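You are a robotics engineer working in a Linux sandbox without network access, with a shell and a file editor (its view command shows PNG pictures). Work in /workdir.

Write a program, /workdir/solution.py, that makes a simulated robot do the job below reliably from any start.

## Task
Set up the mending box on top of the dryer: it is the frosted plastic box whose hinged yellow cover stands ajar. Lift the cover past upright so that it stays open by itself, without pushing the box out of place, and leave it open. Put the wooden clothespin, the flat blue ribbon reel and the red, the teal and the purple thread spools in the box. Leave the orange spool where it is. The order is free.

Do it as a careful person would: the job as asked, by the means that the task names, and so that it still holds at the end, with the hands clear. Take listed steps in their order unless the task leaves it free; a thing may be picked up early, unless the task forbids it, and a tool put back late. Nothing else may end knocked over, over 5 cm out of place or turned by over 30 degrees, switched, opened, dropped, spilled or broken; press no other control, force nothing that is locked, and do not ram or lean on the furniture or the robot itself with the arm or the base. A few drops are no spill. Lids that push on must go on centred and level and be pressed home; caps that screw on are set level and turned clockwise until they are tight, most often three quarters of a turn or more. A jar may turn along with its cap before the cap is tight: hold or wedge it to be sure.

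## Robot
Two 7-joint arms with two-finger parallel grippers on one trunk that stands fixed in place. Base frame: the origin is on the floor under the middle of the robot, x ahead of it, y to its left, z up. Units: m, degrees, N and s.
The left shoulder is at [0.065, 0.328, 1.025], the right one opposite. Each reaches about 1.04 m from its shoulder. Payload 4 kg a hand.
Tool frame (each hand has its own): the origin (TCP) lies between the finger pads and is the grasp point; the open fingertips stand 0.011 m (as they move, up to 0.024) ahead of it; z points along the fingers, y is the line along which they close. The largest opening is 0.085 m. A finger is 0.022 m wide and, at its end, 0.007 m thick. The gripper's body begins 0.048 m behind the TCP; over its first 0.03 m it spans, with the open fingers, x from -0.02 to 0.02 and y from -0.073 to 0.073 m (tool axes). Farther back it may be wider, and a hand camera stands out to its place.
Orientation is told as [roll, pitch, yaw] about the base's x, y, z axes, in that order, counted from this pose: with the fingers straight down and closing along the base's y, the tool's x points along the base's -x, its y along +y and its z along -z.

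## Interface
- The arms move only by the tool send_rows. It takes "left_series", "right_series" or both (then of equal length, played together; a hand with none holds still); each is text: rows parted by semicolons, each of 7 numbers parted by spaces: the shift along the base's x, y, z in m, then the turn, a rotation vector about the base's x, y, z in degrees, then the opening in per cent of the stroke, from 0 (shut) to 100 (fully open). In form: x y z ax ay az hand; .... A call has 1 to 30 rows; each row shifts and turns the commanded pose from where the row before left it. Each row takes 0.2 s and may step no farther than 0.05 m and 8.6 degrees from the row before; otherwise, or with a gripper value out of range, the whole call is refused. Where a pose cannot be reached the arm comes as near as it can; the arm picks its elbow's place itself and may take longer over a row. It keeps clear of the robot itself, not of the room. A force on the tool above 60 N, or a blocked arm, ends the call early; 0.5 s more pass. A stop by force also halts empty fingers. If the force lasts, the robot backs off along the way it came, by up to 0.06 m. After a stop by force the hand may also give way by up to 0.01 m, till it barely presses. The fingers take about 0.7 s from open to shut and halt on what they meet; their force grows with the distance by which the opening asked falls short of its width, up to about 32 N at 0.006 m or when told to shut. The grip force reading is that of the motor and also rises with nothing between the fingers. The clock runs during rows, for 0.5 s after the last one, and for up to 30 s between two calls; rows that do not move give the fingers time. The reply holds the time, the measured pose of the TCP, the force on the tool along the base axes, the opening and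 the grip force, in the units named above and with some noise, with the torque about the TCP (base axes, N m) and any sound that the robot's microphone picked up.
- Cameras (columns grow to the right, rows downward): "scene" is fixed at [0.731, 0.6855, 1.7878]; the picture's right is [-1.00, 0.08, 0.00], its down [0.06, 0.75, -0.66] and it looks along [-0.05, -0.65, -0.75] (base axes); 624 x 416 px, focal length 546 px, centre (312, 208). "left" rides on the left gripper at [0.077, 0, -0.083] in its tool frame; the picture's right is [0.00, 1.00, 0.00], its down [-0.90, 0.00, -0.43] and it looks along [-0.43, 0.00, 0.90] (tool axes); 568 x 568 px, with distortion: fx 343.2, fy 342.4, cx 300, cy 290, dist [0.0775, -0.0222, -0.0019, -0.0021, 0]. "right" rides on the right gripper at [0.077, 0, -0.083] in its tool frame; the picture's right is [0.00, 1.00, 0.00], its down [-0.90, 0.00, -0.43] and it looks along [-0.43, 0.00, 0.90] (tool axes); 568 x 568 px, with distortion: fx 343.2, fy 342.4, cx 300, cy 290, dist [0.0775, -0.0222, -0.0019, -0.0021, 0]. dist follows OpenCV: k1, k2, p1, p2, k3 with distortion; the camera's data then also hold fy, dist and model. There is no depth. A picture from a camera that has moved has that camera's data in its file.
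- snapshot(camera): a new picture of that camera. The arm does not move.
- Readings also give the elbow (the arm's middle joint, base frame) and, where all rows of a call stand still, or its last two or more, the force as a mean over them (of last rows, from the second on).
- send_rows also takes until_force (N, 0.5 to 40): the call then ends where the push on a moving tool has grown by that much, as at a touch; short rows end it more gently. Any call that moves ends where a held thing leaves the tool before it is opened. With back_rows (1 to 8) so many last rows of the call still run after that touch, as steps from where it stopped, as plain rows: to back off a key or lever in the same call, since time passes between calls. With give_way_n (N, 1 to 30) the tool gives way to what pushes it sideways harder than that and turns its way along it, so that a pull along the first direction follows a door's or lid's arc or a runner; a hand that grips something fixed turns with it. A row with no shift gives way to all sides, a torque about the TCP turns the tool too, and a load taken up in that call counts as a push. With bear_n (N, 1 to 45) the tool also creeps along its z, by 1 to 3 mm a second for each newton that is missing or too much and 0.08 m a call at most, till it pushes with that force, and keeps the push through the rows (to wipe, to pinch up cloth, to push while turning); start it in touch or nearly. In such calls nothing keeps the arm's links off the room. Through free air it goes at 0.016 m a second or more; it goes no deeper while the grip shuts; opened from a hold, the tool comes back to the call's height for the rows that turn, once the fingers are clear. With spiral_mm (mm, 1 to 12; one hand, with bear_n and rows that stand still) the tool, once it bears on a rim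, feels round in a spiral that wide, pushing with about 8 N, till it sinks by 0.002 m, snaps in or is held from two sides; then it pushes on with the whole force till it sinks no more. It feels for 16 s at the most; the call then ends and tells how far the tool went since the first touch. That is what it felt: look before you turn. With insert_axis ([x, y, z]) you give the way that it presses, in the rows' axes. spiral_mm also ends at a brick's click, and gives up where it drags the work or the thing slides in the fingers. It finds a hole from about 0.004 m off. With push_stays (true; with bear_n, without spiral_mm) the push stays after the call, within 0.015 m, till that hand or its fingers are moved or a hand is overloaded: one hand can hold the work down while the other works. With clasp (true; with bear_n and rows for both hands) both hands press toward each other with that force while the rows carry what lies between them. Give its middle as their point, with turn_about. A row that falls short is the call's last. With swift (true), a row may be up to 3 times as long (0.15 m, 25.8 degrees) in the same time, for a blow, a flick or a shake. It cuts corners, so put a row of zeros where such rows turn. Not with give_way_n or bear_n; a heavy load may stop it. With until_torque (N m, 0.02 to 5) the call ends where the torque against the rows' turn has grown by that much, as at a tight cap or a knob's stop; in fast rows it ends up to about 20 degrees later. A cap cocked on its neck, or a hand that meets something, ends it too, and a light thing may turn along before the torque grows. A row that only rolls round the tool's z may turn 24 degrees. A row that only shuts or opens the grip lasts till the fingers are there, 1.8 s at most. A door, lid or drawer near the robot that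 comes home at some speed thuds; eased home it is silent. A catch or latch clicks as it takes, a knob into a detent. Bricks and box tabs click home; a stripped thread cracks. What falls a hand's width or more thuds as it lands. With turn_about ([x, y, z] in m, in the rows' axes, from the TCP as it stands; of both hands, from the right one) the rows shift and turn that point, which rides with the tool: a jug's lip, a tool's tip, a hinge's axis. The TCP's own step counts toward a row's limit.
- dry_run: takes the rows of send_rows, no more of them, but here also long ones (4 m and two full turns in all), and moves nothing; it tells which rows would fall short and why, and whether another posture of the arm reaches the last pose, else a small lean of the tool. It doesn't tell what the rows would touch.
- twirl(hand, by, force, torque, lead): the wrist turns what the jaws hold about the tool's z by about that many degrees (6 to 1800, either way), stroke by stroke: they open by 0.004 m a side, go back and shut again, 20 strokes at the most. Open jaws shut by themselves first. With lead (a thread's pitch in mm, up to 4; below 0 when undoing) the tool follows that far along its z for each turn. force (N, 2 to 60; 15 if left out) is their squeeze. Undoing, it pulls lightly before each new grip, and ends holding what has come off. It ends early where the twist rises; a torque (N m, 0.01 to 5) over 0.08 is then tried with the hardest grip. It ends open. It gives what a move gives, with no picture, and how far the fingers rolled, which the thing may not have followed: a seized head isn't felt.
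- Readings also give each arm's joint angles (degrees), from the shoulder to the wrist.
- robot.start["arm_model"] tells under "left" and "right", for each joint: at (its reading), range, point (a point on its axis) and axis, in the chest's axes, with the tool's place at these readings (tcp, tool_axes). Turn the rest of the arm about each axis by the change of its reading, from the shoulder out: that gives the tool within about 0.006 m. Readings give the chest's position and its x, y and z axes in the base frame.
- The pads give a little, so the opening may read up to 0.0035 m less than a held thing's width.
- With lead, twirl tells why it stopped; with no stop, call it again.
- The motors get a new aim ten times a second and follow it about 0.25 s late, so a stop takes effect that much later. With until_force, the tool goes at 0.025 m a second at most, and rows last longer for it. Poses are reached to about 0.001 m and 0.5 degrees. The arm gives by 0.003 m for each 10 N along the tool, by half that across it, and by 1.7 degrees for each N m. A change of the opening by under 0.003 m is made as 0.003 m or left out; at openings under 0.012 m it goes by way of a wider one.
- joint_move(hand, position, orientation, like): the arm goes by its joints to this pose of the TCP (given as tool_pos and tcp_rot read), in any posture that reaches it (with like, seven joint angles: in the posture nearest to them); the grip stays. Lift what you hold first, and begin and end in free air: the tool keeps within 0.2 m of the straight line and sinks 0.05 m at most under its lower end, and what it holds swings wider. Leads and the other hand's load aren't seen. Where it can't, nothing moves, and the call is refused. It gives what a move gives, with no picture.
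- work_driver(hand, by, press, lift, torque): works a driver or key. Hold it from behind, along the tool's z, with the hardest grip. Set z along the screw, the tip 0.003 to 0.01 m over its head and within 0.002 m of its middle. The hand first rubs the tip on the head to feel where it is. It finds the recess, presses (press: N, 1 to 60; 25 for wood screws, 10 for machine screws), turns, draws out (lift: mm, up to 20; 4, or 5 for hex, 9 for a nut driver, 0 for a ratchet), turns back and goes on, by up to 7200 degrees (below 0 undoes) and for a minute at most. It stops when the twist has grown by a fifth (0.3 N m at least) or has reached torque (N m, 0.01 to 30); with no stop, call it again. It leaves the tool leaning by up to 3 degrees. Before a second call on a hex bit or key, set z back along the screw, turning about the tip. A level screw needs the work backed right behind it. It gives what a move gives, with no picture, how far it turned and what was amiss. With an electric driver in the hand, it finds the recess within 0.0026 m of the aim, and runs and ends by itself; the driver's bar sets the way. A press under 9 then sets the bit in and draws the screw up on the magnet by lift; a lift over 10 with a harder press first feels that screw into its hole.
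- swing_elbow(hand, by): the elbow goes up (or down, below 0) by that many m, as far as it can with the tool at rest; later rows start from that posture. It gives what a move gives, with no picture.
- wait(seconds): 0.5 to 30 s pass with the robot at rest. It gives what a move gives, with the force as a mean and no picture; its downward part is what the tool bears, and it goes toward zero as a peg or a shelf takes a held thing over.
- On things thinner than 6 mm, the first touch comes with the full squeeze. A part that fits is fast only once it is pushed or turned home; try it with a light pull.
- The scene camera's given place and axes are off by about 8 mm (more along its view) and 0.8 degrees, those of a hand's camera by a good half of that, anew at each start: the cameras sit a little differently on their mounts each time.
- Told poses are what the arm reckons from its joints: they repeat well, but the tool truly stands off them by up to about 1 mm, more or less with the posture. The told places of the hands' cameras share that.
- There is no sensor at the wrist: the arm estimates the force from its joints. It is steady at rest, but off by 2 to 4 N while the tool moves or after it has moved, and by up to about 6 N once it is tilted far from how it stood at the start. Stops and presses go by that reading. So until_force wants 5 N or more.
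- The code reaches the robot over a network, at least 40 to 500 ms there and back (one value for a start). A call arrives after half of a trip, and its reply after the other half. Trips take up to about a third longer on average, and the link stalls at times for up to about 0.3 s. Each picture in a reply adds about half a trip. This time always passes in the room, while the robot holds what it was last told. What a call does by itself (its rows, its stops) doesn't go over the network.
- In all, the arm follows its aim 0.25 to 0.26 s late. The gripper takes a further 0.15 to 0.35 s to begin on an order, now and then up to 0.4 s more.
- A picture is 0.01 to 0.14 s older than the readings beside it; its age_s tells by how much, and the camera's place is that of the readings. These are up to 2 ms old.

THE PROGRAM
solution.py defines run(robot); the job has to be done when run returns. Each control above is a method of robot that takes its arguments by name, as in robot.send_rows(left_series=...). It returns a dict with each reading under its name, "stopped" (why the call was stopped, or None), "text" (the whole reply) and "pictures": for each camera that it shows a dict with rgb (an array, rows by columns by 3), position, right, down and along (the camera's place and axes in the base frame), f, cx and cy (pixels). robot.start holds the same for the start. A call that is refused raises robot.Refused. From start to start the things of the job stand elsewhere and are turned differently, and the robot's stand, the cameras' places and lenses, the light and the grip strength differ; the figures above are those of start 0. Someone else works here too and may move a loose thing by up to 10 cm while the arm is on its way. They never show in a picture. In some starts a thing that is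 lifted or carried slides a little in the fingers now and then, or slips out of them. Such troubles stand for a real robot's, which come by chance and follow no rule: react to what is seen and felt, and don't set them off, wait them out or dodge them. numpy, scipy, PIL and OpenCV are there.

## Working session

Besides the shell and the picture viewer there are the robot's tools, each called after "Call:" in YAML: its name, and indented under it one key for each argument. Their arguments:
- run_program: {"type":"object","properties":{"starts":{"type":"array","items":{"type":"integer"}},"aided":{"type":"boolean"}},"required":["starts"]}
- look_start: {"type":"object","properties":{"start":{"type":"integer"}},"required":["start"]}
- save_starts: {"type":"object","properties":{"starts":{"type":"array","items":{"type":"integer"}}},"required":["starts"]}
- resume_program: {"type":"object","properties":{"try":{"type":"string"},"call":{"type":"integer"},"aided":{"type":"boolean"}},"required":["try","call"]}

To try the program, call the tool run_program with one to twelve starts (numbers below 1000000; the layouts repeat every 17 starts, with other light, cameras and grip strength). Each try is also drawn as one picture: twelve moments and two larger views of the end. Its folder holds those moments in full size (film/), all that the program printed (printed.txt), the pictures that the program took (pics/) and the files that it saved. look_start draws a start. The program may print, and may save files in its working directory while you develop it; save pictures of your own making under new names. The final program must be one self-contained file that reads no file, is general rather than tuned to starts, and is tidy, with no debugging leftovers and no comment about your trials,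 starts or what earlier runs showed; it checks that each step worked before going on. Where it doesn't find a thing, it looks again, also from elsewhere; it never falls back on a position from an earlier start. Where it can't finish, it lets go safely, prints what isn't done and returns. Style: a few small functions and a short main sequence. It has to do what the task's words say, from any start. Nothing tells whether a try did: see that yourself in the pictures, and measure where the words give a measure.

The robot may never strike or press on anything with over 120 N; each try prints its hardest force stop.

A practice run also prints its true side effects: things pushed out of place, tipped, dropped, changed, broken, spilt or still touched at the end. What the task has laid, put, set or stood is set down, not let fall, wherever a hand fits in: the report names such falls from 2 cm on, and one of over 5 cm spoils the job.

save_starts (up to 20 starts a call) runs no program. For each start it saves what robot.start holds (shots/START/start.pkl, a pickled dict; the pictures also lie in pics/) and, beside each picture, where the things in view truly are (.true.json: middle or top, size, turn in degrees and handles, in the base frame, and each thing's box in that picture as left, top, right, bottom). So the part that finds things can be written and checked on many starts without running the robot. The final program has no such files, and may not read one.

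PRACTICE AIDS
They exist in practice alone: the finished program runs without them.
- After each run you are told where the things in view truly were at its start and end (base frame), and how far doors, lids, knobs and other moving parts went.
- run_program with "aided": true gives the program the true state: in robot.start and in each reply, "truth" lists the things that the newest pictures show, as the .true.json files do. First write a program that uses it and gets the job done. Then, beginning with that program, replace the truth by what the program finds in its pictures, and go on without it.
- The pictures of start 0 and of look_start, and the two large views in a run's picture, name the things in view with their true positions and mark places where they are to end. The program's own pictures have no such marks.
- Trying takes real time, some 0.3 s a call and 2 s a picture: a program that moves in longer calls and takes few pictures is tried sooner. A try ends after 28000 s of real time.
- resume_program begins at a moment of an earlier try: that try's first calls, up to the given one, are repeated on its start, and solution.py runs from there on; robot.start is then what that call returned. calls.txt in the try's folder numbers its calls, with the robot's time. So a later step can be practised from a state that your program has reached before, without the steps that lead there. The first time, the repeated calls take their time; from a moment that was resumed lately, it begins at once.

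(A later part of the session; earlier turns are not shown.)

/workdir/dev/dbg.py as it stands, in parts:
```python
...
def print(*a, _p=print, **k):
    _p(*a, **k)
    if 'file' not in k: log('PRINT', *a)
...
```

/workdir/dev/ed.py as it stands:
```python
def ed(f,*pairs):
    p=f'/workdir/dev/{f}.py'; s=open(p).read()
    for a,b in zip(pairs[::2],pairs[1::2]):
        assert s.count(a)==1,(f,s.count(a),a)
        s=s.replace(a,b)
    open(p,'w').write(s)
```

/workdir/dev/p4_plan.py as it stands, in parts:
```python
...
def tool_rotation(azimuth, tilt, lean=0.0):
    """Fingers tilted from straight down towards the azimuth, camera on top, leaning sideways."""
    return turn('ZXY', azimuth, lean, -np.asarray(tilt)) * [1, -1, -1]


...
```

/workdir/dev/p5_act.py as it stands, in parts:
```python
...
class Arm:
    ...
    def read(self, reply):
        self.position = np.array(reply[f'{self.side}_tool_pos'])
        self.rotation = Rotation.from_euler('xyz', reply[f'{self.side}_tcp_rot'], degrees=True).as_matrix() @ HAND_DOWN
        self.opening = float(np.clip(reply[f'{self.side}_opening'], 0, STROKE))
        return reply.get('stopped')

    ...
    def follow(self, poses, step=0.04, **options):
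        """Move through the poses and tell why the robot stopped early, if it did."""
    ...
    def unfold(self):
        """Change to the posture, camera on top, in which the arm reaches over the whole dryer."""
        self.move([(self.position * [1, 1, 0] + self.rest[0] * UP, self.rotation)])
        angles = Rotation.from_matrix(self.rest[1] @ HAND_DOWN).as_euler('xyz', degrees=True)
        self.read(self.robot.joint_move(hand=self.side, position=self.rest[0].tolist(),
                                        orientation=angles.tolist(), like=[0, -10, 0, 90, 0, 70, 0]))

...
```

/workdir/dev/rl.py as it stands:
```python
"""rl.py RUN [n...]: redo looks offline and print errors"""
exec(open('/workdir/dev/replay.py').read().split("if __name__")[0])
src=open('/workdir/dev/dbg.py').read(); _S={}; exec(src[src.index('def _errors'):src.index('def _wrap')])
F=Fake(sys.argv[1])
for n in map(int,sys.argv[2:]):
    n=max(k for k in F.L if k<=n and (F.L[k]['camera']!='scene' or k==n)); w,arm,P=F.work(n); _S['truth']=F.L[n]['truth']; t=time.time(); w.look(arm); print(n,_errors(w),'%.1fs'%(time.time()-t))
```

Call:
run_program:
  starts: [1,3,4,5]
  aided: true

```text
start 1: the program ran to its end; ended at 29 s after 9 calls; force stops 0; side effects: none; picture: runs/008_start1/film.png
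truly, at the start (base frame, m): freezer box lid middle [0.556, 0.57, 1.105], turned to 28.8 degrees (shut 0.0, open 125.0); clothespin middle [0.54, 0.405, 0.983], turned -73.0 degrees; freezer box middle [0.55, 0.57, 1.025], turned -90.0 degrees; ribbon reel middle [0.806, 0.245, 0.99], turned 114.0 degrees; thread spool middle [0.609, 0.802, 1.002], turned -44.0 degrees; thread spool middle [0.582, 0.3, 1.002], turned 86.0 degrees; thread spool middle [0.454, 0.629, 1.002], turned 99.0 degrees; dryer program dial middle [0.246, 0.541, 0.902], turned to 0.0 degrees (shut 0.0, open 315.0); dryer power key middle [0.253, 0.624, 0.851], slid to -0.0 (shut 0.0, open 0.002); dryer start key middle [0.253, 0.451, 0.851], slid to -0.0 (shut 0.0, open 0.002); dryer more dry key middle [0.253, 0.368, 0.873], slid to -0.0 (shut 0.0, open 0.002); utility sponge middle [0.6, -0.63, 0.931]; washer chime key middle [0.253, 0.99, 0.873], slid to -0.0 (shut 0.0, open 0.002)
truly, at the end (base frame, m): freezer box lid middle [0.556, 0.57, 1.105], turned to 28.8 degrees (shut 0.0, open 125.0); clothespin middle [0.54, 0.405, 0.983], turned -73.0 degrees; freezer box middle [0.55, 0.57, 1.025], turned -90.0 degrees; ribbon reel middle [0.806, 0.245, 0.99], turned 114.0 degrees; thread spool middle [0.609, 0.802, 1.002], turned -44.0 degrees; thread spool middle [0.582, 0.3, 1.002], turned 86.0 degrees; thread spool middle [0.454, 0.629, 1.002], turned 99.0 degrees; clothespin jaw middle [0.542, 0.406, 0.991], turned to -0.0 degrees (shut 0.0, open 16.0); dryer more dry key middle [0.253, 0.368, 0.873], slid to -0.0 (shut 0.0, open 0.002); dryer low heat key middle [0.253, 0.311, 0.873], slid to -0.0 (shut 0.0, open 0.002); dryer program dial middle [0.246, 0.541, 0.902], turned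 to 0.0 degrees (shut 0.0, open 315.0); dryer chime key middle [0.253, 0.254, 0.873], slid to -0.0 (shut 0.0, open 0.002); dryer start key middle [0.253, 0.451, 0.851], slid to -0.0 (shut 0.0, open 0.002)
truly, parts that move: freezer box lid turns from 0 (shut) to 125 (open) degrees: 28.8 at the start, 28.8 to 28.8 on the way, 28.8 at the end; dryer program dial turns from 0 (shut) to 315 (open) degrees: 0 at the start, 0 to 0 on the way, 0 at the end; dryer power key slides from 0 (shut) to 2 (open) mm: -0 at the start, -0 to -0 on the way, -0 at the end; dryer start key slides from 0 (shut) to 2 (open) mm: -0 at the start, -0 to -0 on the way, -0 at the end; dryer more dry key slides from 0 (shut) to 2 (open) mm: -0 at the start, -0 to -0 on the way, -0 at the end; washer chime key slides from 0 (shut) to 2 (open) mm: -0 at the start, -0 to -0 on the way, -0 at the end; clothespin jaw turns from 0 (shut) to 16 (open) degrees: -0 at the start, -0 to -0 on the way, -0 at the end; dryer low heat key slides from 0 (shut) to 2 (open) mm: -0 at the start, -0 to -0 on the way, -0 at the end
Trouble: the right hand did not arrive (None)
Trouble: the right hand did not arrive (None)
Not done: the box was not found, so nothing was touched.

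start 3: the program ran to its end; ended at 326 s after 162 calls; force stops 0; side effects: none; picture: runs/008_start3/film.png
truly, at the start (base frame, m): freezer box lid middle [0.856, 0.07, 1.105], turned to 28.8 degrees (shut 0.0, open 125.0); clothespin middle [0.708, 0.138, 0.983], turned -86.0 degrees; freezer box middle [0.85, 0.07, 1.025], turned -90.0 degrees; ribbon reel middle [0.986, -0.277, 0.99], turned 124.0 degrees; thread spool middle [0.842, 0.288, 1.002], turned -65.0 degrees; thread spool middle [0.752, 0.039, 1.002], turned 66.0 degrees; thread spool middle [0.699, 0.039, 1.002], turned -101.0 degrees; dryer chime key middle [0.553, -0.246, 0.873], slid to -0.0 (shut 0.0, open 0.002); dryer low heat key middle [0.553, -0.189, 0.873], slid to -0.0 (shut 0.0, open 0.002); washer chime key middle [0.553, 0.49, 0.873], slid to -0.0 (shut 0.0, open 0.002); dryer more dry key middle [0.553, -0.132, 0.873], slid to -0.0 (shut 0.0, open 0.002); washer soak key middle [0.553, 0.547, 0.873], slid to -0.0 (shut 0.0, open 0.002); dryer power key middle [0.553, 0.124, 0.851], slid to -0.0 (shut 0.0, open 0.002); dryer program dial middle [0.546, 0.041, 0.902], turned to 0.0 degrees (shut 0.0, open 315.0); washer hot key middle [0.553, 0.604, 0.873], slid to -0.0 (shut 0.0, open 0.002); clothespin jaw middle [0.71, 0.138, 0.991], turned to -0.0 degrees (shut 0.0, open 16.0)
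truly, at the end (base frame, m): freezer box lid middle [0.943, 0.07, 1.131], turned to 118.3 degrees (shut 0.0, open 125.0); clothespin middle [0.87, 0.09, 1.007], turned -112.0 degrees; freezer box middle [0.851, 0.071, 1.025], turned -90.0 degrees; ribbon reel middle [0.863, 0.066, 0.994], turned 166.0 degrees; thread spool middle [0.808, 0.127, 1.006], turned 162.0 degrees; thread spool middle [0.861, 0.045, 1.026], turned 65.0 degrees; thread spool middle [0.811, 0.049, 0.998], turned -180.0 degrees; dryer chime key middle [0.553, -0.246, 0.873], slid to -0.0 (shut 0.0, open 0.002); dryer low heat key middle [0.553, -0.189, 0.873], slid to -0.0 (shut 0.0, open 0.002)
truly, parts that move: freezer box lid turns from 0 (shut) to 125 (open) degrees: 28.8 at the start, 28.8 to 118.3 on the way, 118.3 at the end; dryer chime key slides from 0 (shut) to 2 (open) mm: -0 at the start, -0 to -0 on the way, -0 at the end; dryer low heat key slides from 0 (shut) to 2 (open) mm: -0 at the start, -0 to -0 on the way, -0 at the end; washer chime key slides from 0 (shut) to 2 (open) mm: -0 at the start, -0 to -0 on the way, -0 at the end; dryer more dry key slides from 0 (shut) to 2 (open) mm: -0 at the start, -0 to -0 on the way, -0 at the end; washer soak key slides from 0 (shut) to 2 (open) mm: -0 at the start, -0 to -0 on the way, -0 at the end; dryer power key slides from 0 (shut) to 2 (open) mm: -0 at the start, -0 to -0 on the way, -0 at the end; dryer program dial turns from 0 (shut) to 315 (open) degrees: 0 at the start, 0 to 0 on the way, 0 at the end
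Trouble: the fingers missed the purple spool
Done.

start 4: the program ran to its end; ended at 327 s after 129 calls; force stops 0; side effects: none; picture: runs/008_start4/film.png
truly, at the start (base frame, m): freezer box lid middle [0.867, 0.01, 1.105], turned to 28.8 degrees (shut 0.0, open 125.0); clothespin middle [0.641, -0.074, 0.983], turned -38.0 degrees; freezer box middle [0.863, 0.014, 1.025], turned -135.0 degrees; ribbon reel middle [0.756, -0.22, 0.99], turned 54.0 degrees; thread spool middle [0.812, 0.197, 1.002], turned 103.0 degrees; thread spool middle [0.8, -0.273, 1.002], turned 9.0 degrees; thread spool middle [0.948, 0.098, 1.002], turned 158.0 degrees; clothespin jaw middle [0.643, -0.072, 0.991], turned to -0.0 degrees (shut 0.0, open 16.0); dryer program dial middle [0.627, 0.209, 0.902], turned to 0.0 degrees (shut 0.0, open 315.0); dryer more dry key middle [0.51, 0.081, 0.873], slid to -0.0 (shut 0.0, open 0.002); dryer start key middle [0.569, 0.14, 0.851], slid to -0.0 (shut 0.0, open 0.002); dryer low heat key middle [0.47, 0.041, 0.873], slid to -0.0 (shut 0.0, open 0.002); dryer chime key middle [0.429, 0.001, 0.873], slid to -0.0 (shut 0.0, open 0.002); dryer power key middle [0.691, 0.262, 0.851], slid to -0.0 (shut 0.0, open 0.002)
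truly, at the end (base frame, m): freezer box lid middle [0.929, -0.052, 1.13], turned to 118.9 degrees (shut 0.0, open 125.0); clothespin middle [0.904, 0.029, 1.007], turned -149.0 degrees; freezer box middle [0.863, 0.014, 1.025], turned -135.0 degrees; ribbon reel middle [0.881, 0.012, 0.994], turned 31.0 degrees; thread spool middle [0.874, 0.028, 1.025], turned 117.0 degrees; thread spool middle [0.896, 0.0, 1.026], turned 17.0 degrees; thread spool middle [0.808, -0.008, 0.998], turned -136.0 degrees
truly, parts that move: freezer box lid turns from 0 (shut) to 125 (open) degrees: 28.8 at the start, 28.8 to 118.9 on the way, 118.9 at the end; clothespin jaw turns from 0 (shut) to 16 (open) degrees: -0 at the start, -0 to -0 on the way, -0 at the end; dryer program dial turns from 0 (shut) to 315 (open) degrees: 0 at the start, 0 to 0 on the way, 0 at the end; dryer more dry key slides from 0 (shut) to 2 (open) mm: -0 at the start, -0 to -0 on the way, -0 at the end; dryer start key slides from 0 (shut) to 2 (open) mm: -0 at the start, -0 to -0 on the way, -0 at the end; dryer low heat key slides from 0 (shut) to 2 (open) mm: -0 at the start, -0 to -0 on the way, -0 at the end; dryer chime key slides from 0 (shut) to 2 (open) mm: -0 at the start, -0 to -0 on the way, -0 at the end; dryer power key slides from 0 (shut) to 2 (open) mm: -0 at the start, -0 to -0 on the way, -0 at the end
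Done.

start 5: the program ran to its end; ended at 337 s after 156 calls; force stops 0; side effects: none; picture: runs/008_start5/film.png
truly, at the start (base frame, m): freezer box lid middle [0.796, 0.01, 1.105], turned to 28.8 degrees (shut 0.0, open 125.0); clothespin middle [0.725, 0.17, 0.983], turned -59.0 degrees; freezer box middle [0.792, 0.014, 1.025], turned -135.0 degrees; ribbon reel middle [0.828, -0.269, 0.99], turned -52.0 degrees; thread spool middle [0.904, 0.221, 1.002], turned 32.0 degrees; thread spool middle [0.798, -0.187, 1.002], turned -39.0 degrees; thread spool middle [0.965, 0.057, 1.002], turned 24.0 degrees; dryer program dial middle [0.556, 0.209, 0.902], turned to 0.0 degrees (shut 0.0, open 315.0); dryer start key middle [0.498, 0.14, 0.851], slid to -0.0 (shut 0.0, open 0.002); dryer more dry key middle [0.439, 0.081, 0.873], slid to -0.0 (shut 0.0, open 0.002); dryer power key middle [0.62, 0.262, 0.851], slid to -0.0 (shut 0.0, open 0.002); dryer low heat key middle [0.399, 0.041, 0.873], slid to -0.0 (shut 0.0, open 0.002); clothespin jaw middle [0.727, 0.172, 0.991], turned to -0.0 degrees (shut 0.0, open 16.0); dryer chime key middle [0.359, 0.001, 0.873], slid to -0.0 (shut 0.0, open 0.002); washer water valve middle [0.835, -0.623, 1.113], turned to 0.0 degrees (shut -90.0, open 0.0)
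truly, at the end (base frame, m): freezer box lid middle [0.858, -0.052, 1.131], turned to 118.0 degrees (shut 0.0, open 125.0); clothespin middle [0.725, 0.17, 0.983], turned -59.0 degrees; freezer box middle [0.792, 0.013, 1.025], turned -135.0 degrees; ribbon reel middle [0.793, 0.011, 0.994], turned -57.0 degrees; thread spool middle [0.74, -0.008, 0.998], turned -44.0 degrees; thread spool middle [0.805, 0.026, 1.026], turned -15.0 degrees; thread spool middle [0.786, -0.002, 1.026], turned -7.0 degrees; dryer program dial middle [0.556, 0.209, 0.902], turned to 0.0 degrees (shut 0.0, open 315.0); clothespin jaw middle [0.727, 0.172, 0.991], turned to -0.0 degrees (shut 0.0, open 16.0)
truly, parts that move: freezer box lid turns from 0 (shut) to 125 (open) degrees: 28.8 at the start, 28.8 to 118 on the way, 118 at the end; dryer program dial turns from 0 (shut) to 315 (open) degrees: 0 at the start, 0 to 0 on the way, 0 at the end; dryer start key slides from 0 (shut) to 2 (open) mm: -0 at the start, -0 to -0 on the way, -0 at the end; dryer more dry key slides from 0 (shut) to 2 (open) mm: -0 at the start, -0 to -0 on the way, -0 at the end; dryer power key slides from 0 (shut) to 2 (open) mm: -0 at the start, -0 to -0 on the way, -0 at the end; dryer low heat key slides from 0 (shut) to 2 (open) mm: -0 at the start, -0 to -0 on the way, -0 at the end; clothespin jaw turns from 0 (shut) to 16 (open) degrees: -0 at the start, -0 to -0 on the way, -0 at the end; dryer chime key slides from 0 (shut) to 2 (open) mm: -0 at the start, -0 to -0 on the way, -0 at the end
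Trouble: the left hand did not arrive (None)
Trouble: the left hand did not arrive (None)
Trouble: the left hand did not arrive (None)
Trouble: the left hand did not arrive (None)
Trouble: the left hand did not arrive (None)
Trouble: the right hand did not arrive (None)
Trouble: the left hand did not arrive (None)
Trouble: the left hand did not arrive (None)
Trouble: the left hand did not arrive (None)
Trouble: the left hand did not arrive (None)
Trouble: the left hand did not arrive (None)
Not done: ['clothespin'] 118.29079618028914
```

```bash
cd /workdir; cut -c1-150 runs/008_start1/log.txt | head -3; grep -B2 "did not arrive" runs/008_start5/log.txt | cut -c1-150 | grep -v "^--" | head -12;  grep -B2 "right hand did not arrive" runs/008_start5/log.txt | cut -c1-150; for s in 3 4; do grep -E "PICK|SET|PRINT|shut|survey|cover|real" runs/008_start$s/log.txt | sed 's/array//g' | cut -c1-135; done
```

```text
  7  26.9   at r [  -0.9 -115.    14. ] 2.7deg F [  5.6 -29.    2.1] q [ 47  39 -33  53  53  42 -76]
  7  26.9 PRINT Trouble: the right hand did not arrive (None)
  9  29.1   at r [  -1.6 -114.9   14. ] 2.5deg F [  5.4 -29.1   2. ] q [ 47  39 -33  53  53  42 -76]
 63 155.5 PICK clothespin left open 0.031 want 28 cost 0.26 ('gap 30.0', array([28.7, 26.8,  0. , 48.1, -0.7, -5.1,  5.8]))
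 64 159.6   at l [ 31.9 -36.5  10. ] 22.9deg F [-1.7  0.4  0.3] q [  54   62  110   56  102  -94 -175]
 64 159.6 PRINT Trouble: the left hand did not arrive (None)
 64 159.6 PICK clothespin left open 0.031 want 28 cost 0.26 ('gap 30.0', array([28.7, 26.8,  0. , 48.1, -0.7, -5.1,  5.8]))
 65 161.7   at l [ 31.1 -35.6   8.8] 22.1deg F [-1.4 -1.3  0.9] q [  51   67  122   55   91 -101 -176]
 65 161.7 PRINT Trouble: the left hand did not arrive (None)
 65 161.7 PICK clothespin left open 0.031 want 28 cost 0.26 ('gap 30.0', array([28.7, 26.8,  0. , 48.1, -0.7, -5.1,  5.8]))
 66 163.6   at l [ 29.5 -36.3   7.9] 22.1deg F [-1.3 -1.  -0.1] q [  51   67  122   55   91 -101 -176]
 66 163.6 PRINT Trouble: the left hand did not arrive (None)
 66 163.6 PICK clothespin left open 0.031 want 28 cost 0.26 ('gap 30.0', array([28.7, 26.8,  0. , 48.1, -0.7, -5.1,  5.8]))
 67 165.4   at l [ 28.5 -36.1   7. ] 22.1deg F [-2.3 -1.7 -0.1] q [  52   67  122   56   91 -101 -175]
 67 165.4 PRINT Trouble: the left hand did not arrive (None)
 76 186.9 SET red spool plan_onto_top cost 0.00 gap 30.0 [-117.1 -105.3   25.4   24.7    0.4   17.5    0.1]
 77 190.7   at r [ 35.7 -43.8  -6. ] 3.1deg F [ 0.2 -0.1  0.6] q [175 -46  96  57  63  88 -32]
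 77 190.7 PRINT Trouble: the right hand did not arrive (None)
 22  55.2 survey lid 29/29 box[ 0.3 -0.6  0.2] ora(0 -0 0) rib(0 -0 0) pur(1 1 0) clo(0 -1 0) red(1 -1 0) unk:tea {'scene': ([-1. ,  0.
 41 102.8 cover lid 118/118 box[ 2.4 -0.6  0. ] ora(1 -0 0) rib(-3 2 0) pur(1 -0 0) clo(-0 -0 0) red(2 -1 0) tea(2 -1 0) unk:
 41 102.8 PICK ribbon reel right open 0.085 want None cost 0.07 ('gap 30.0', ([ 9.7, 44.7,  0.6,  6. ,  6.8, -2.6,  7.9]))
 47 120.5   shut 60.9
 49 123.0 SET ribbon reel plan_onto_top cost 0.03 gap 30.0 [-104.2 -140.8   29.    44.4   -0.1   13.5    0.1]
 57 136.1 PICK ribbon reel left open 0.085 want 35 cost 0.05 ('gap 20.1', ([-14.3,  34.5,   0.5,  59.8,   7.7,   0. ,   8.1]))
 63 152.2   shut 67.6
 65 154.6 SET ribbon reel plan_into_box cost 0.67 gap 5.0 [ 9.6 -3.4 -0.5 30.7 -2.8 19.7  7.1]
 73 169.2 PICK clothespin left open 0.031 want 35 cost 0.25 ('gap 30.0', ([ 4.5, 32.5, -0.1, 43. ,  0.7, -5.2,  5.8]))
 78 178.8   shut 9.2
 80 181.0 SET clothespin plan_into_box cost 0.52 gap 5.8 [12.1 15.9  5.5 35.8  0.3 11.5  1.6]
 88 195.4 PICK red spool left open 0.052 want 35 cost 0.05 ('gap 20.1', ([-11. ,  34.5,   0.6,  21.9,  19.3,   0.8,   8.1]))
 93 204.5   shut 29.6
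 95 206.5 SET red spool plan_into_box cost 0.29 gap 7.1 [ 11.9 -25.1 -14.2  34.   -0.5  30.    0.1]
103 220.4 PICK teal spool left open 0.052 want 35 cost 0.05 ('gap 30.0', ([-25.8,  34.2,   0.2,  48.2,  19.8,   1.1,   7.9]))
108 229.8   shut 29.2
110 232.1 SET teal spool plan_into_box cost 0.31 gap 7.2 [  3.4 -24.5 -18.2  36.2   0.1  33.    0.1]
118 246.4 PICK teal spool left open 0.052 want 35 cost 0.05 ('gap 19.0', ([-19.8,  35.1,  -0.9,  83.6,  19.8,  -1.5,   8. ]))
123 254.4   shut 27.5
125 256.4 SET teal spool plan_into_box cost 0.39 gap 7.0 [  3.2 -18.3 -19.4  36.1  -0.1  14.9   0. ]
133 269.4 PICK purple spool left open 0.052 want 35 cost 0.05 ('gap 30.0', ([-5.9, 34.5, -0.1, 61.9, 19.3, -0.1,  8.2]))
138 278.4   shut 28.8
140 280.8 SET purple spool plan_into_box cost 0.36 gap 7.1 [  8.7 -21.4 -19.1  36.5   0.1   4.9   0.1]
148 296.8 PICK purple spool left open 0.052 want 35 cost 0.05 ('gap 18.7', ([-18.3,  35.2,   1.1,  64.9,  19.8,   3. ,   7.9]))
153 305.9   shut 0.0
156 310.1 PRINT Trouble: the fingers missed the purple spool
162 325.9 PRINT Done.
162 325.9 real 559 cpu 34
 22  64.3 survey lid 29/29 box[-1.3  1.4 -0.2] ora(-1 1 0) red(-1 3 0) tea(-1 0 0) pur(1 1 0) rib(-5 10 0) clo(-1 -2 0) unk: {'scene': 
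 30  99.3 cover lid 119/119 box[ 0.1 -0.2 -0.3] ora(-1 1 0) red(-1 3 0) tea(0 1 0) pur(1 1 0) rib(-5 10 0) clo(-1 -2 0) unk:
 30  99.3 PICK ribbon reel left open 0.085 want 40 cost 0.06 ('gap 30.0', ([-34.6,  39.4,  -0.2,  73.4,   7.9,  -1.2,   8. ]))
 35 112.9   shut 69.8
 37 115.7 SET ribbon reel plan_onto_top cost 0.00 gap 30.0 [-150.   -12.2  -21.5   39.7    0.    25.5    0. ]
 45 133.5 PICK ribbon reel left open 0.085 want 40 cost 0.06 ('gap 30.0', ([-19.7,  39.7,   0.3,  61.7,   7.9,  -1.9,   7.9]))
 50 143.7   shut 69.1
 52 146.4 SET ribbon reel plan_into_box cost 1.46 gap 4.9 [ 13.7   7.1 -41.8  37.6   5.9  14.2  15.1]
 60 163.6 PICK clothespin left open 0.031 want 40 cost 0.49 ('gap 30.0', ([44.1, 39.4, -0.3, 50.8, -0.8, -5.3,  5.7]))
 65 176.5   shut 9.4
 67 179.1 SET clothespin plan_into_box cost 0.40 gap 5.4 [ 11.8  31.3 -28.5  38.    5.2  14.2   2.9]
 75 199.0 PICK red spool left open 0.052 want 40 cost 0.72 ('gap 30.0', ([-39.6,  49.1,   1.6,  25.1,  12.7,   3.2,   7.5]))
 80 211.5   shut 29.9
 82 214.6 SET red spool plan_into_box cost 0.50 gap 5.9 [ 32.   13.  -31.6  48.   -1.   12.8   0.1]
 90 231.5 PICK teal spool left open 0.038 want None cost 0.72 ('gap 5.0', ([-60.6,  82.8,  -1.6,  36. ,  20. ,  -4. ,   6.4]))
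 95 250.4   shut 29.9
 97 252.8 SET teal spool plan_into_box cost 0.42 gap 6.9 [  7.8  16.1 -16.8  82.1   0.4  25.5   0. ]
112 290.1 PICK purple spool left open 0.052 want 40 cost 0.06 ('gap 30.0', ([-13. ,  39.8,  -0.4,  46.8,  19.3,   0.4,   7.8]))
117 300.6   shut 28.1
119 303.0 SET purple spool plan_into_box cost 0.29 gap 7.3 [ -3.5 -25.3 -29.   37.5   1.    8.8   0. ]
129 326.6 PRINT Done.
129 326.6 real 576 cpu 46
```

View /workdir/runs/008_start3/film.png

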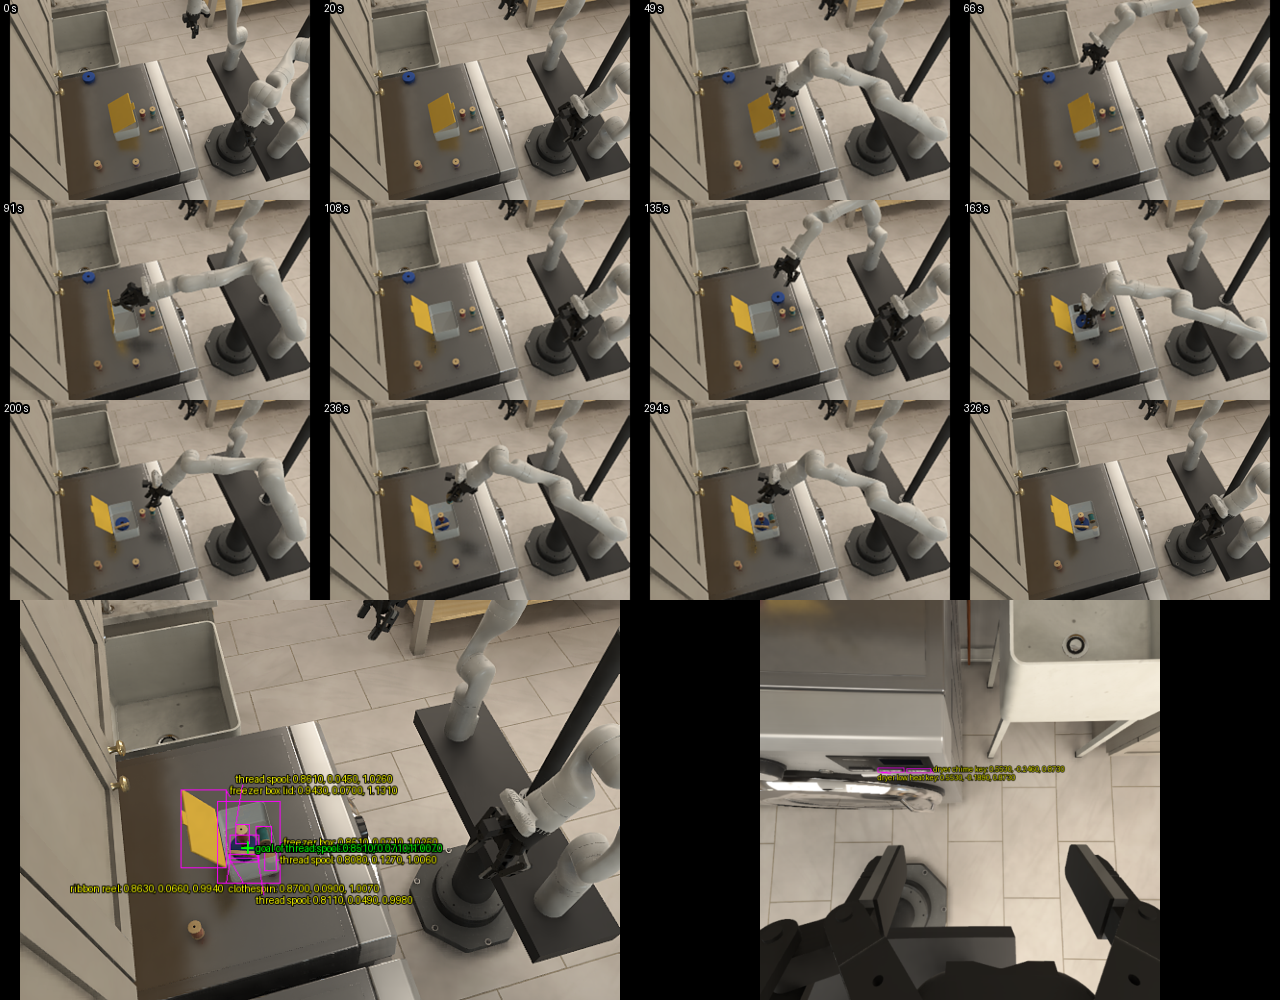

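```bash
cd /workdir; sed -n '/^110 /,/^118 /p;/^140 /,/^162 /p' runs/008_start3/log.txt | sed 's/array//g' | cut -c1-170; python3 dev/replay.py 008_start3 112 118 120 148 - ; python3 - <<'E'
import cv2,numpy as np,glob
f=sorted(glob.glob('/workdir/runs/008_start1/film/*'));a=cv2.imread(f[-1] if 'scene' in f[-1] else f[11]); m=cv2.imread('/workdir/dev/m0.png'); print(f[-3:])
a=cv2.imread('/workdir/runs/008_start1/film.png')[600:1000,:640]
cv2.imwrite('/workdir/dev/m0.png',np.vstack([m,np.pad(a,((0,0),(0,1920-640),(0,0)))]))
E
```

```text
110 232.1 look l lid 118/118 box[ 2.4 -0.6  0. ] ora(0 0 0) pur(1 1 0) ribL(-2 -0 24) clo(24 3 -21) red(2 0 -1) tea*(2 -0 -0) unk:tea
110 232.1 SET teal spool plan_into_box cost 0.31 gap 7.2 [  3.4 -24.5 -18.2  36.2   0.1  33.    0.1]
112 236.4 look l lid 118/118 box[ 2.4 -0.6  0. ] ora(-0 0 0) pur(-1 -0 0) ribL(-2 -0 24) clo(5 2 -21) red(2 0 -1) tea*(2 -0 0) unk:tea
114 240.7   at l [ 0.5 -0.1 -1.6] 0.3deg F [0.  0.1 2.2] q [21 62  6  2 -3 81 -3]
118 246.4 look l lid 118/118 box[ 2.4 -0.6  0. ] ora(-0 -0 0) pur(-1 -0 0) ribL(-2 0 24) clo(-11 -5 49) red(2 0 -1) tea(-0 0 5) unk:
140 280.8 look l lid 118/118 box[ 2.4 -0.6  0. ] ora(2 1 0) ribL(1 3 24) clo(-3 -6 49) red(1 0 -1) teaL(-0 -0 0) pur*(2 1 0) unk:pur
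140 280.8 SET purple spool plan_into_box cost 0.36 gap 7.1 [  8.7 -21.4 -19.1  36.5   0.1   4.9   0.1]
142 285.7 look l lid 118/118 box[ 2.4 -0.6  0. ] ora(0 -0 0) ribL(1 3 24) clo(-3 -6 49) red(1 0 -1) teaL(0 -1 0) pur*(4 -0 -2) unk:pur
143 288.5   at l [-0.7 -0.4  2.6] 0.4deg F [-2.7  0.3  1.9] q [20 58  5  8 -4 77 -1]
144 290.1   at l [ 0.6  0.5 -3.3] 0.4deg F [-2.4  0.3  1.2] q [20 61  5  5 -4 80 -2]
148 296.8 look l lid 118/118 box[ 2.4 -0.6  0. ] ora(0 0 0) ribL(1 3 24) clo(-0 -6 49) red(1 0 -1) teaL(0 -1 0) pur(-7 3 49) unk:
148 296.8 PICK purple spool left open 0.052 want 35 cost 0.05 ('gap 18.7', ([-18.3,  35.2,   1.1,  64.9,  19.8,   3. ,   7.9]))
150 300.2 look l lid 118/118 box[ 2.4 -0.6  0. ] ora(-0 0 0) ribL(-2 3 24) clo(-0 -6 49) red(1 0 -1) teaL(0 -0 0) pur(-7 3 49) unk:
152 304.3   at l [-0.9  0.4 -1.2] 0.4deg F [-2.8  0.   1.9] q [20 58  6 12 -4 75  1]
153 305.9   shut 0.0
156 310.1 look l lid 118/118 box[ 2.4 -0.6  0. ] ora(1 1 0) ribL(-6 4 24) clo(-0 -6 49) red(1 0 -1) teaL(0 -0 0) unk:pur
156 310.1 PRINT Trouble: the fingers missed the purple spool
157 310.1 look s lid 118/118 box[ 2.4 -0.6  0. ] ora(1 1 0) ribL(-6 4 24) clo(-0 -6 49) red(1 0 -1) teaL(-7 -7 0) unk:pur
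160 320.0 look r lid 118/118 box[ 2.4 -0.6  0. ] ribL(-6 4 24) clo(-0 -6 49) red(1 0 -1) teaL(-7 -7 0) pur(-0 2 -1) unk:
162 325.9 PRINT Done.
['/workdir/runs/008_start1/film/09_27s.png', '/workdir/runs/008_start1/film/10_27s.png', '/workdir/runs/008_start1/film/11_29s.png']
```

View /workdir/dev/m0.png

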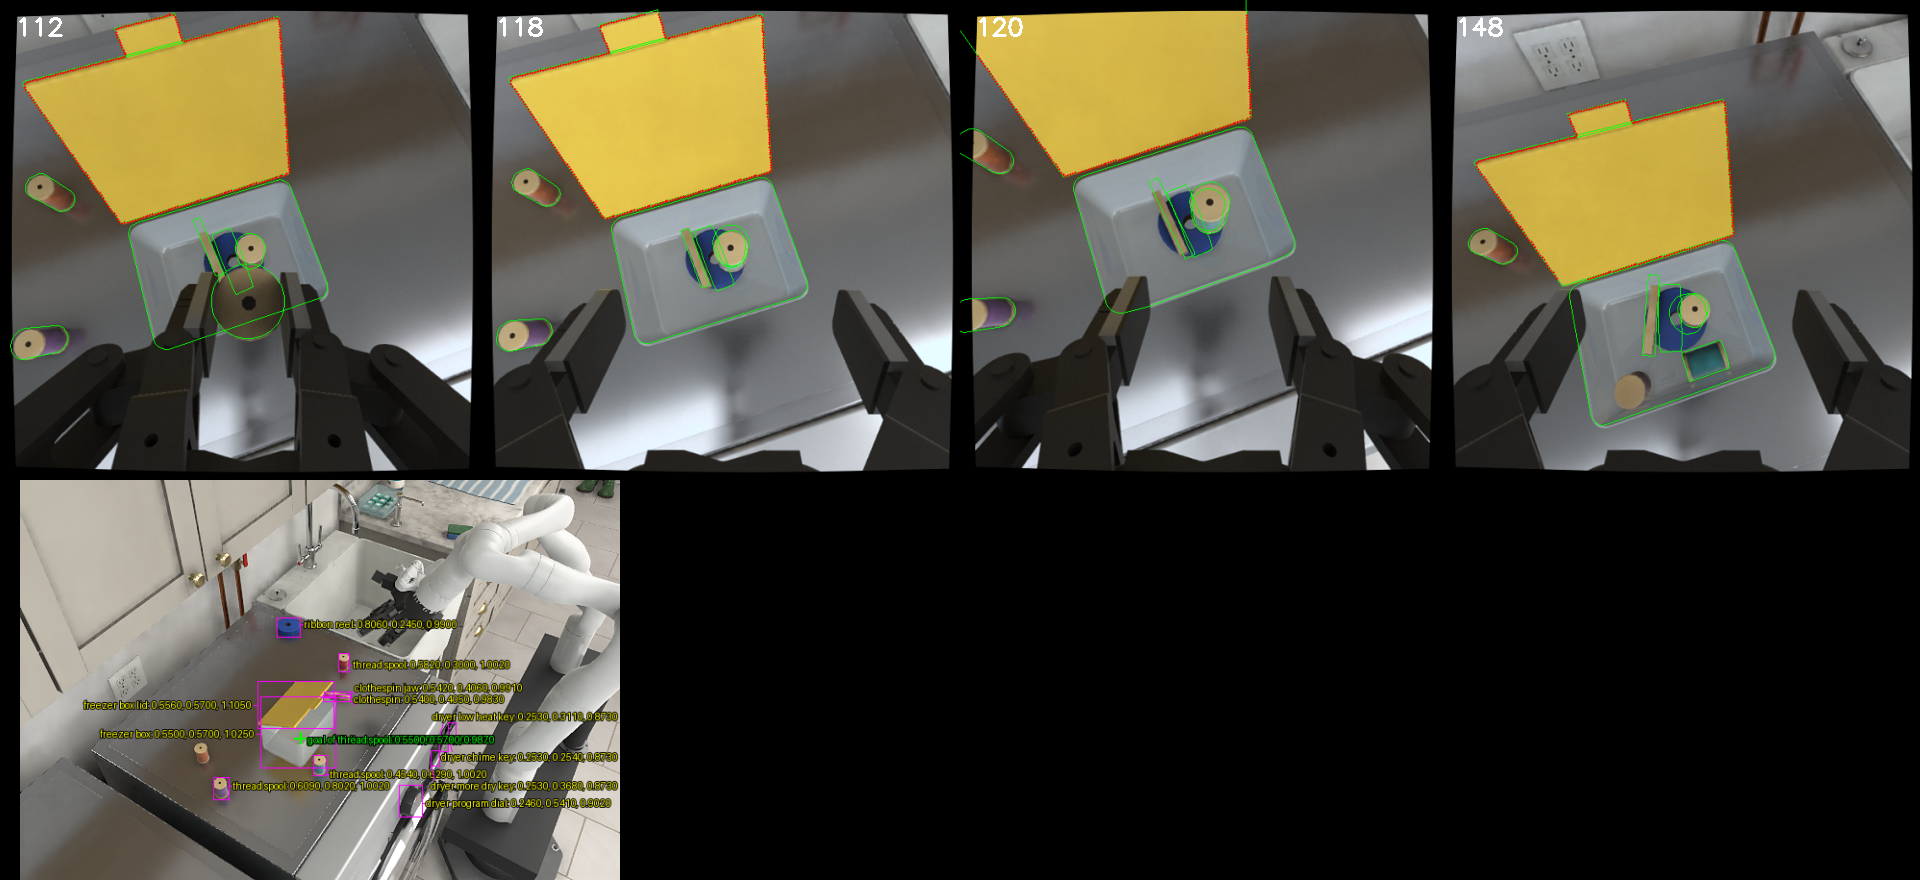

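```bash
cd /workdir; cat dev/p1_shapes.py dev/p2_sight.py dev/p3_find.py dev/p4_plan.py dev/p5_act.py > solution.py; cat >> solution.py <<'E'
def run(robot):
    a = Arm(robot, 'left'); a.unfold()
    def q(r): return np.round(r['left_joint angles']).astype(int).tolist(), np.round(r['left_elbow'], 2).tolist()
    print(q(robot.wait(seconds=0.5)))
    for rows in ('0.1 0 0 0 0 0 100;0 -0.2 0 0 0 20 100', '0.1 0 0 0 0 0 100;0.5 0 0 0 0 0 100'):
        r = robot.dry_run(left_series=rows); print({k: v for k, v in r.items() if not k.startswith(('left_', 'right_', 'chest', 'truth', 'pictures'))})
    for p, R in (((0.6, 0.1, 1.25), tool_rotation(-50, 70, 20)), ((0.6, 0.1, 1.25), tool_rotation(10, 70, -20)), ((0.7, 0.2, 1.2), tool_rotation(-20, 35))):
        a.follow([(np.array(p), R)]); r0 = robot.wait(seconds=0.5); r = robot.swing_elbow(hand='left', by=0.3); a.read(r)
        print(q(r0), '->', q(r), round(r['time_s'] - r0['time_s'], 1), np.round(a.position - p, 4), r['stopped'])
E
```

```text
(no output)
```

Call:
run_program:
  starts: [0]
  aided: true

```text
start 0: the program ran to its end; ended at 35 s after 14 calls; force stops 0; side effects: none; picture: runs/009_start0/film.png
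truly, at the start (base frame, m): freezer box lid middle [0.856, 0.12, 1.105], turned to 28.8 degrees (shut 0.0, open 125.0); clothespin middle [0.802, -0.182, 0.983], turned 136.0 degrees; freezer box middle [0.85, 0.12, 1.025], turned -90.0 degrees; ribbon reel middle [0.73, 0.052, 0.99], turned 158.0 degrees; thread spool middle [0.819, 0.317, 1.002], turned 148.0 degrees; thread spool middle [0.9, -0.206, 1.002], turned -45.0 degrees; thread spool middle [0.686, 0.13, 1.002], turned -52.0 degrees; dryer chime key middle [0.553, -0.196, 0.873], slid to -0.0 (shut 0.0, open 0.002); dryer power key middle [0.553, 0.174, 0.851], slid to -0.0 (shut 0.0, open 0.002); dryer low heat key middle [0.553, -0.139, 0.873], slid to -0.0 (shut 0.0, open 0.002); washer chime key middle [0.553, 0.54, 0.873], slid to -0.0 (shut 0.0, open 0.002); dryer program dial middle [0.546, 0.091, 0.902], turned to 0.0 degrees (shut 0.0, open 315.0); dryer more dry key middle [0.553, -0.082, 0.873], slid to -0.0 (shut 0.0, open 0.002); washer soak key middle [0.553, 0.597, 0.873], slid to -0.0 (shut 0.0, open 0.002); washer hot key middle [0.553, 0.654, 0.873], slid to -0.0 (shut 0.0, open 0.002)
truly, at the end (base frame, m): freezer box lid middle [0.856, 0.12, 1.105], turned to 28.8 degrees (shut 0.0, open 125.0); clothespin middle [0.802, -0.182, 0.983], turned 136.0 degrees; freezer box middle [0.85, 0.12, 1.025], turned -90.0 degrees; ribbon reel middle [0.73, 0.052, 0.99], turned 158.0 degrees; thread spool middle [0.819, 0.317, 1.002], turned 148.0 degrees; thread spool middle [0.9, -0.206, 1.002], turned -45.0 degrees; thread spool middle [0.686, 0.13, 1.002], turned -52.0 degrees; dryer chime key middle [0.553, -0.196, 0.873], slid to -0.0 (shut 0.0, open 0.002); dryer program dial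 middle [0.546, 0.091, 0.902], turned to 0.0 degrees (shut 0.0, open 315.0); dryer low heat key middle [0.553, -0.139, 0.873], slid to -0.0 (shut 0.0, open 0.002); dryer power key middle [0.553, 0.174, 0.851], slid to -0.0 (shut 0.0, open 0.002); thread spool middle [1.01, 0.3, 1.002], turned 0.0 degrees; dryer more dry key middle [0.553, -0.082, 0.873], slid to -0.0 (shut 0.0, open 0.002); dryer start key middle [0.553, 0.001, 0.851], slid to -0.0 (shut 0.0, open 0.002); clothespin jaw middle [0.8, -0.184, 0.991], turned to -0.0 degrees (shut 0.0, open 16.0)
truly, parts that move: freezer box lid turns from 0 (shut) to 125 (open) degrees: 28.8 at the start, 28.8 to 28.8 on the way, 28.8 at the end; dryer chime key slides from 0 (shut) to 2 (open) mm: -0 at the start, -0 to -0 on the way, -0 at the end; dryer power key slides from 0 (shut) to 2 (open) mm: -0 at the start, -0 to -0 on the way, -0 at the end; dryer low heat key slides from 0 (shut) to 2 (open) mm: -0 at the start, -0 to -0 on the way, -0 at the end; washer chime key slides from 0 (shut) to 2 (open) mm: -0 at the start, -0 to -0 on the way, -0 at the end; dryer program dial turns from 0 (shut) to 315 (open) degrees: 0 at the start, 0 to 0 on the way, 0 at the end; dryer more dry key slides from 0 (shut) to 2 (open) mm: -0 at the start, -0 to -0 on the way, -0 at the end; washer soak key slides from 0 (shut) to 2 (open) mm: -0 at the start, -0 to -0 on the way, -0 at the end
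([0, -13, 6, 88, -2, 76, 6], [-0.04, 0.34, 1.43])
{'stopped': None, 'text': 'every row is in reach', 'every row is in reach': ''}
{'stopped': None, 'text': 'left hand would fall short: row 2 (row 2: joint 4 at its end (1 is at the shoulder); short by 0.259 m and 0.0 degrees; no clear posture reaches the last pose from here)', 'left hand would fall short': 'row 2 (row 2: joint 4 at its end (1 is at the shoulder); short by 0.259 m and 0.0 degrees; no clear posture reaches the last pose from here)'}
([33, 3, 30, 105, -84, 38, 116], [0.09, 0.32, 1.44]) -> ([33, 3, 30, 105, -84, 38, 116], [0.09, 0.32, 1.44]) 1.3 [ 0.0004  0.     -0.001 ] None
([111, 19, 86, 103, -125, -22, 79], [0.02, 0.2, 1.42]) -> ([103, 11, 70, 103, -110, -32, 68], [0.05, 0.24, 1.44]) 1.9 [ 0.0002 -0.0001  0.    ] None
([-15, 30, -47, 57, -156, -66, 176], [0.25, 0.39, 1.39]) -> ([-15, 30, -47, 57, -156, -66, 176], [0.25, 0.39, 1.39]) 1.2 [ 0.     -0.0005  0.0006] None
```

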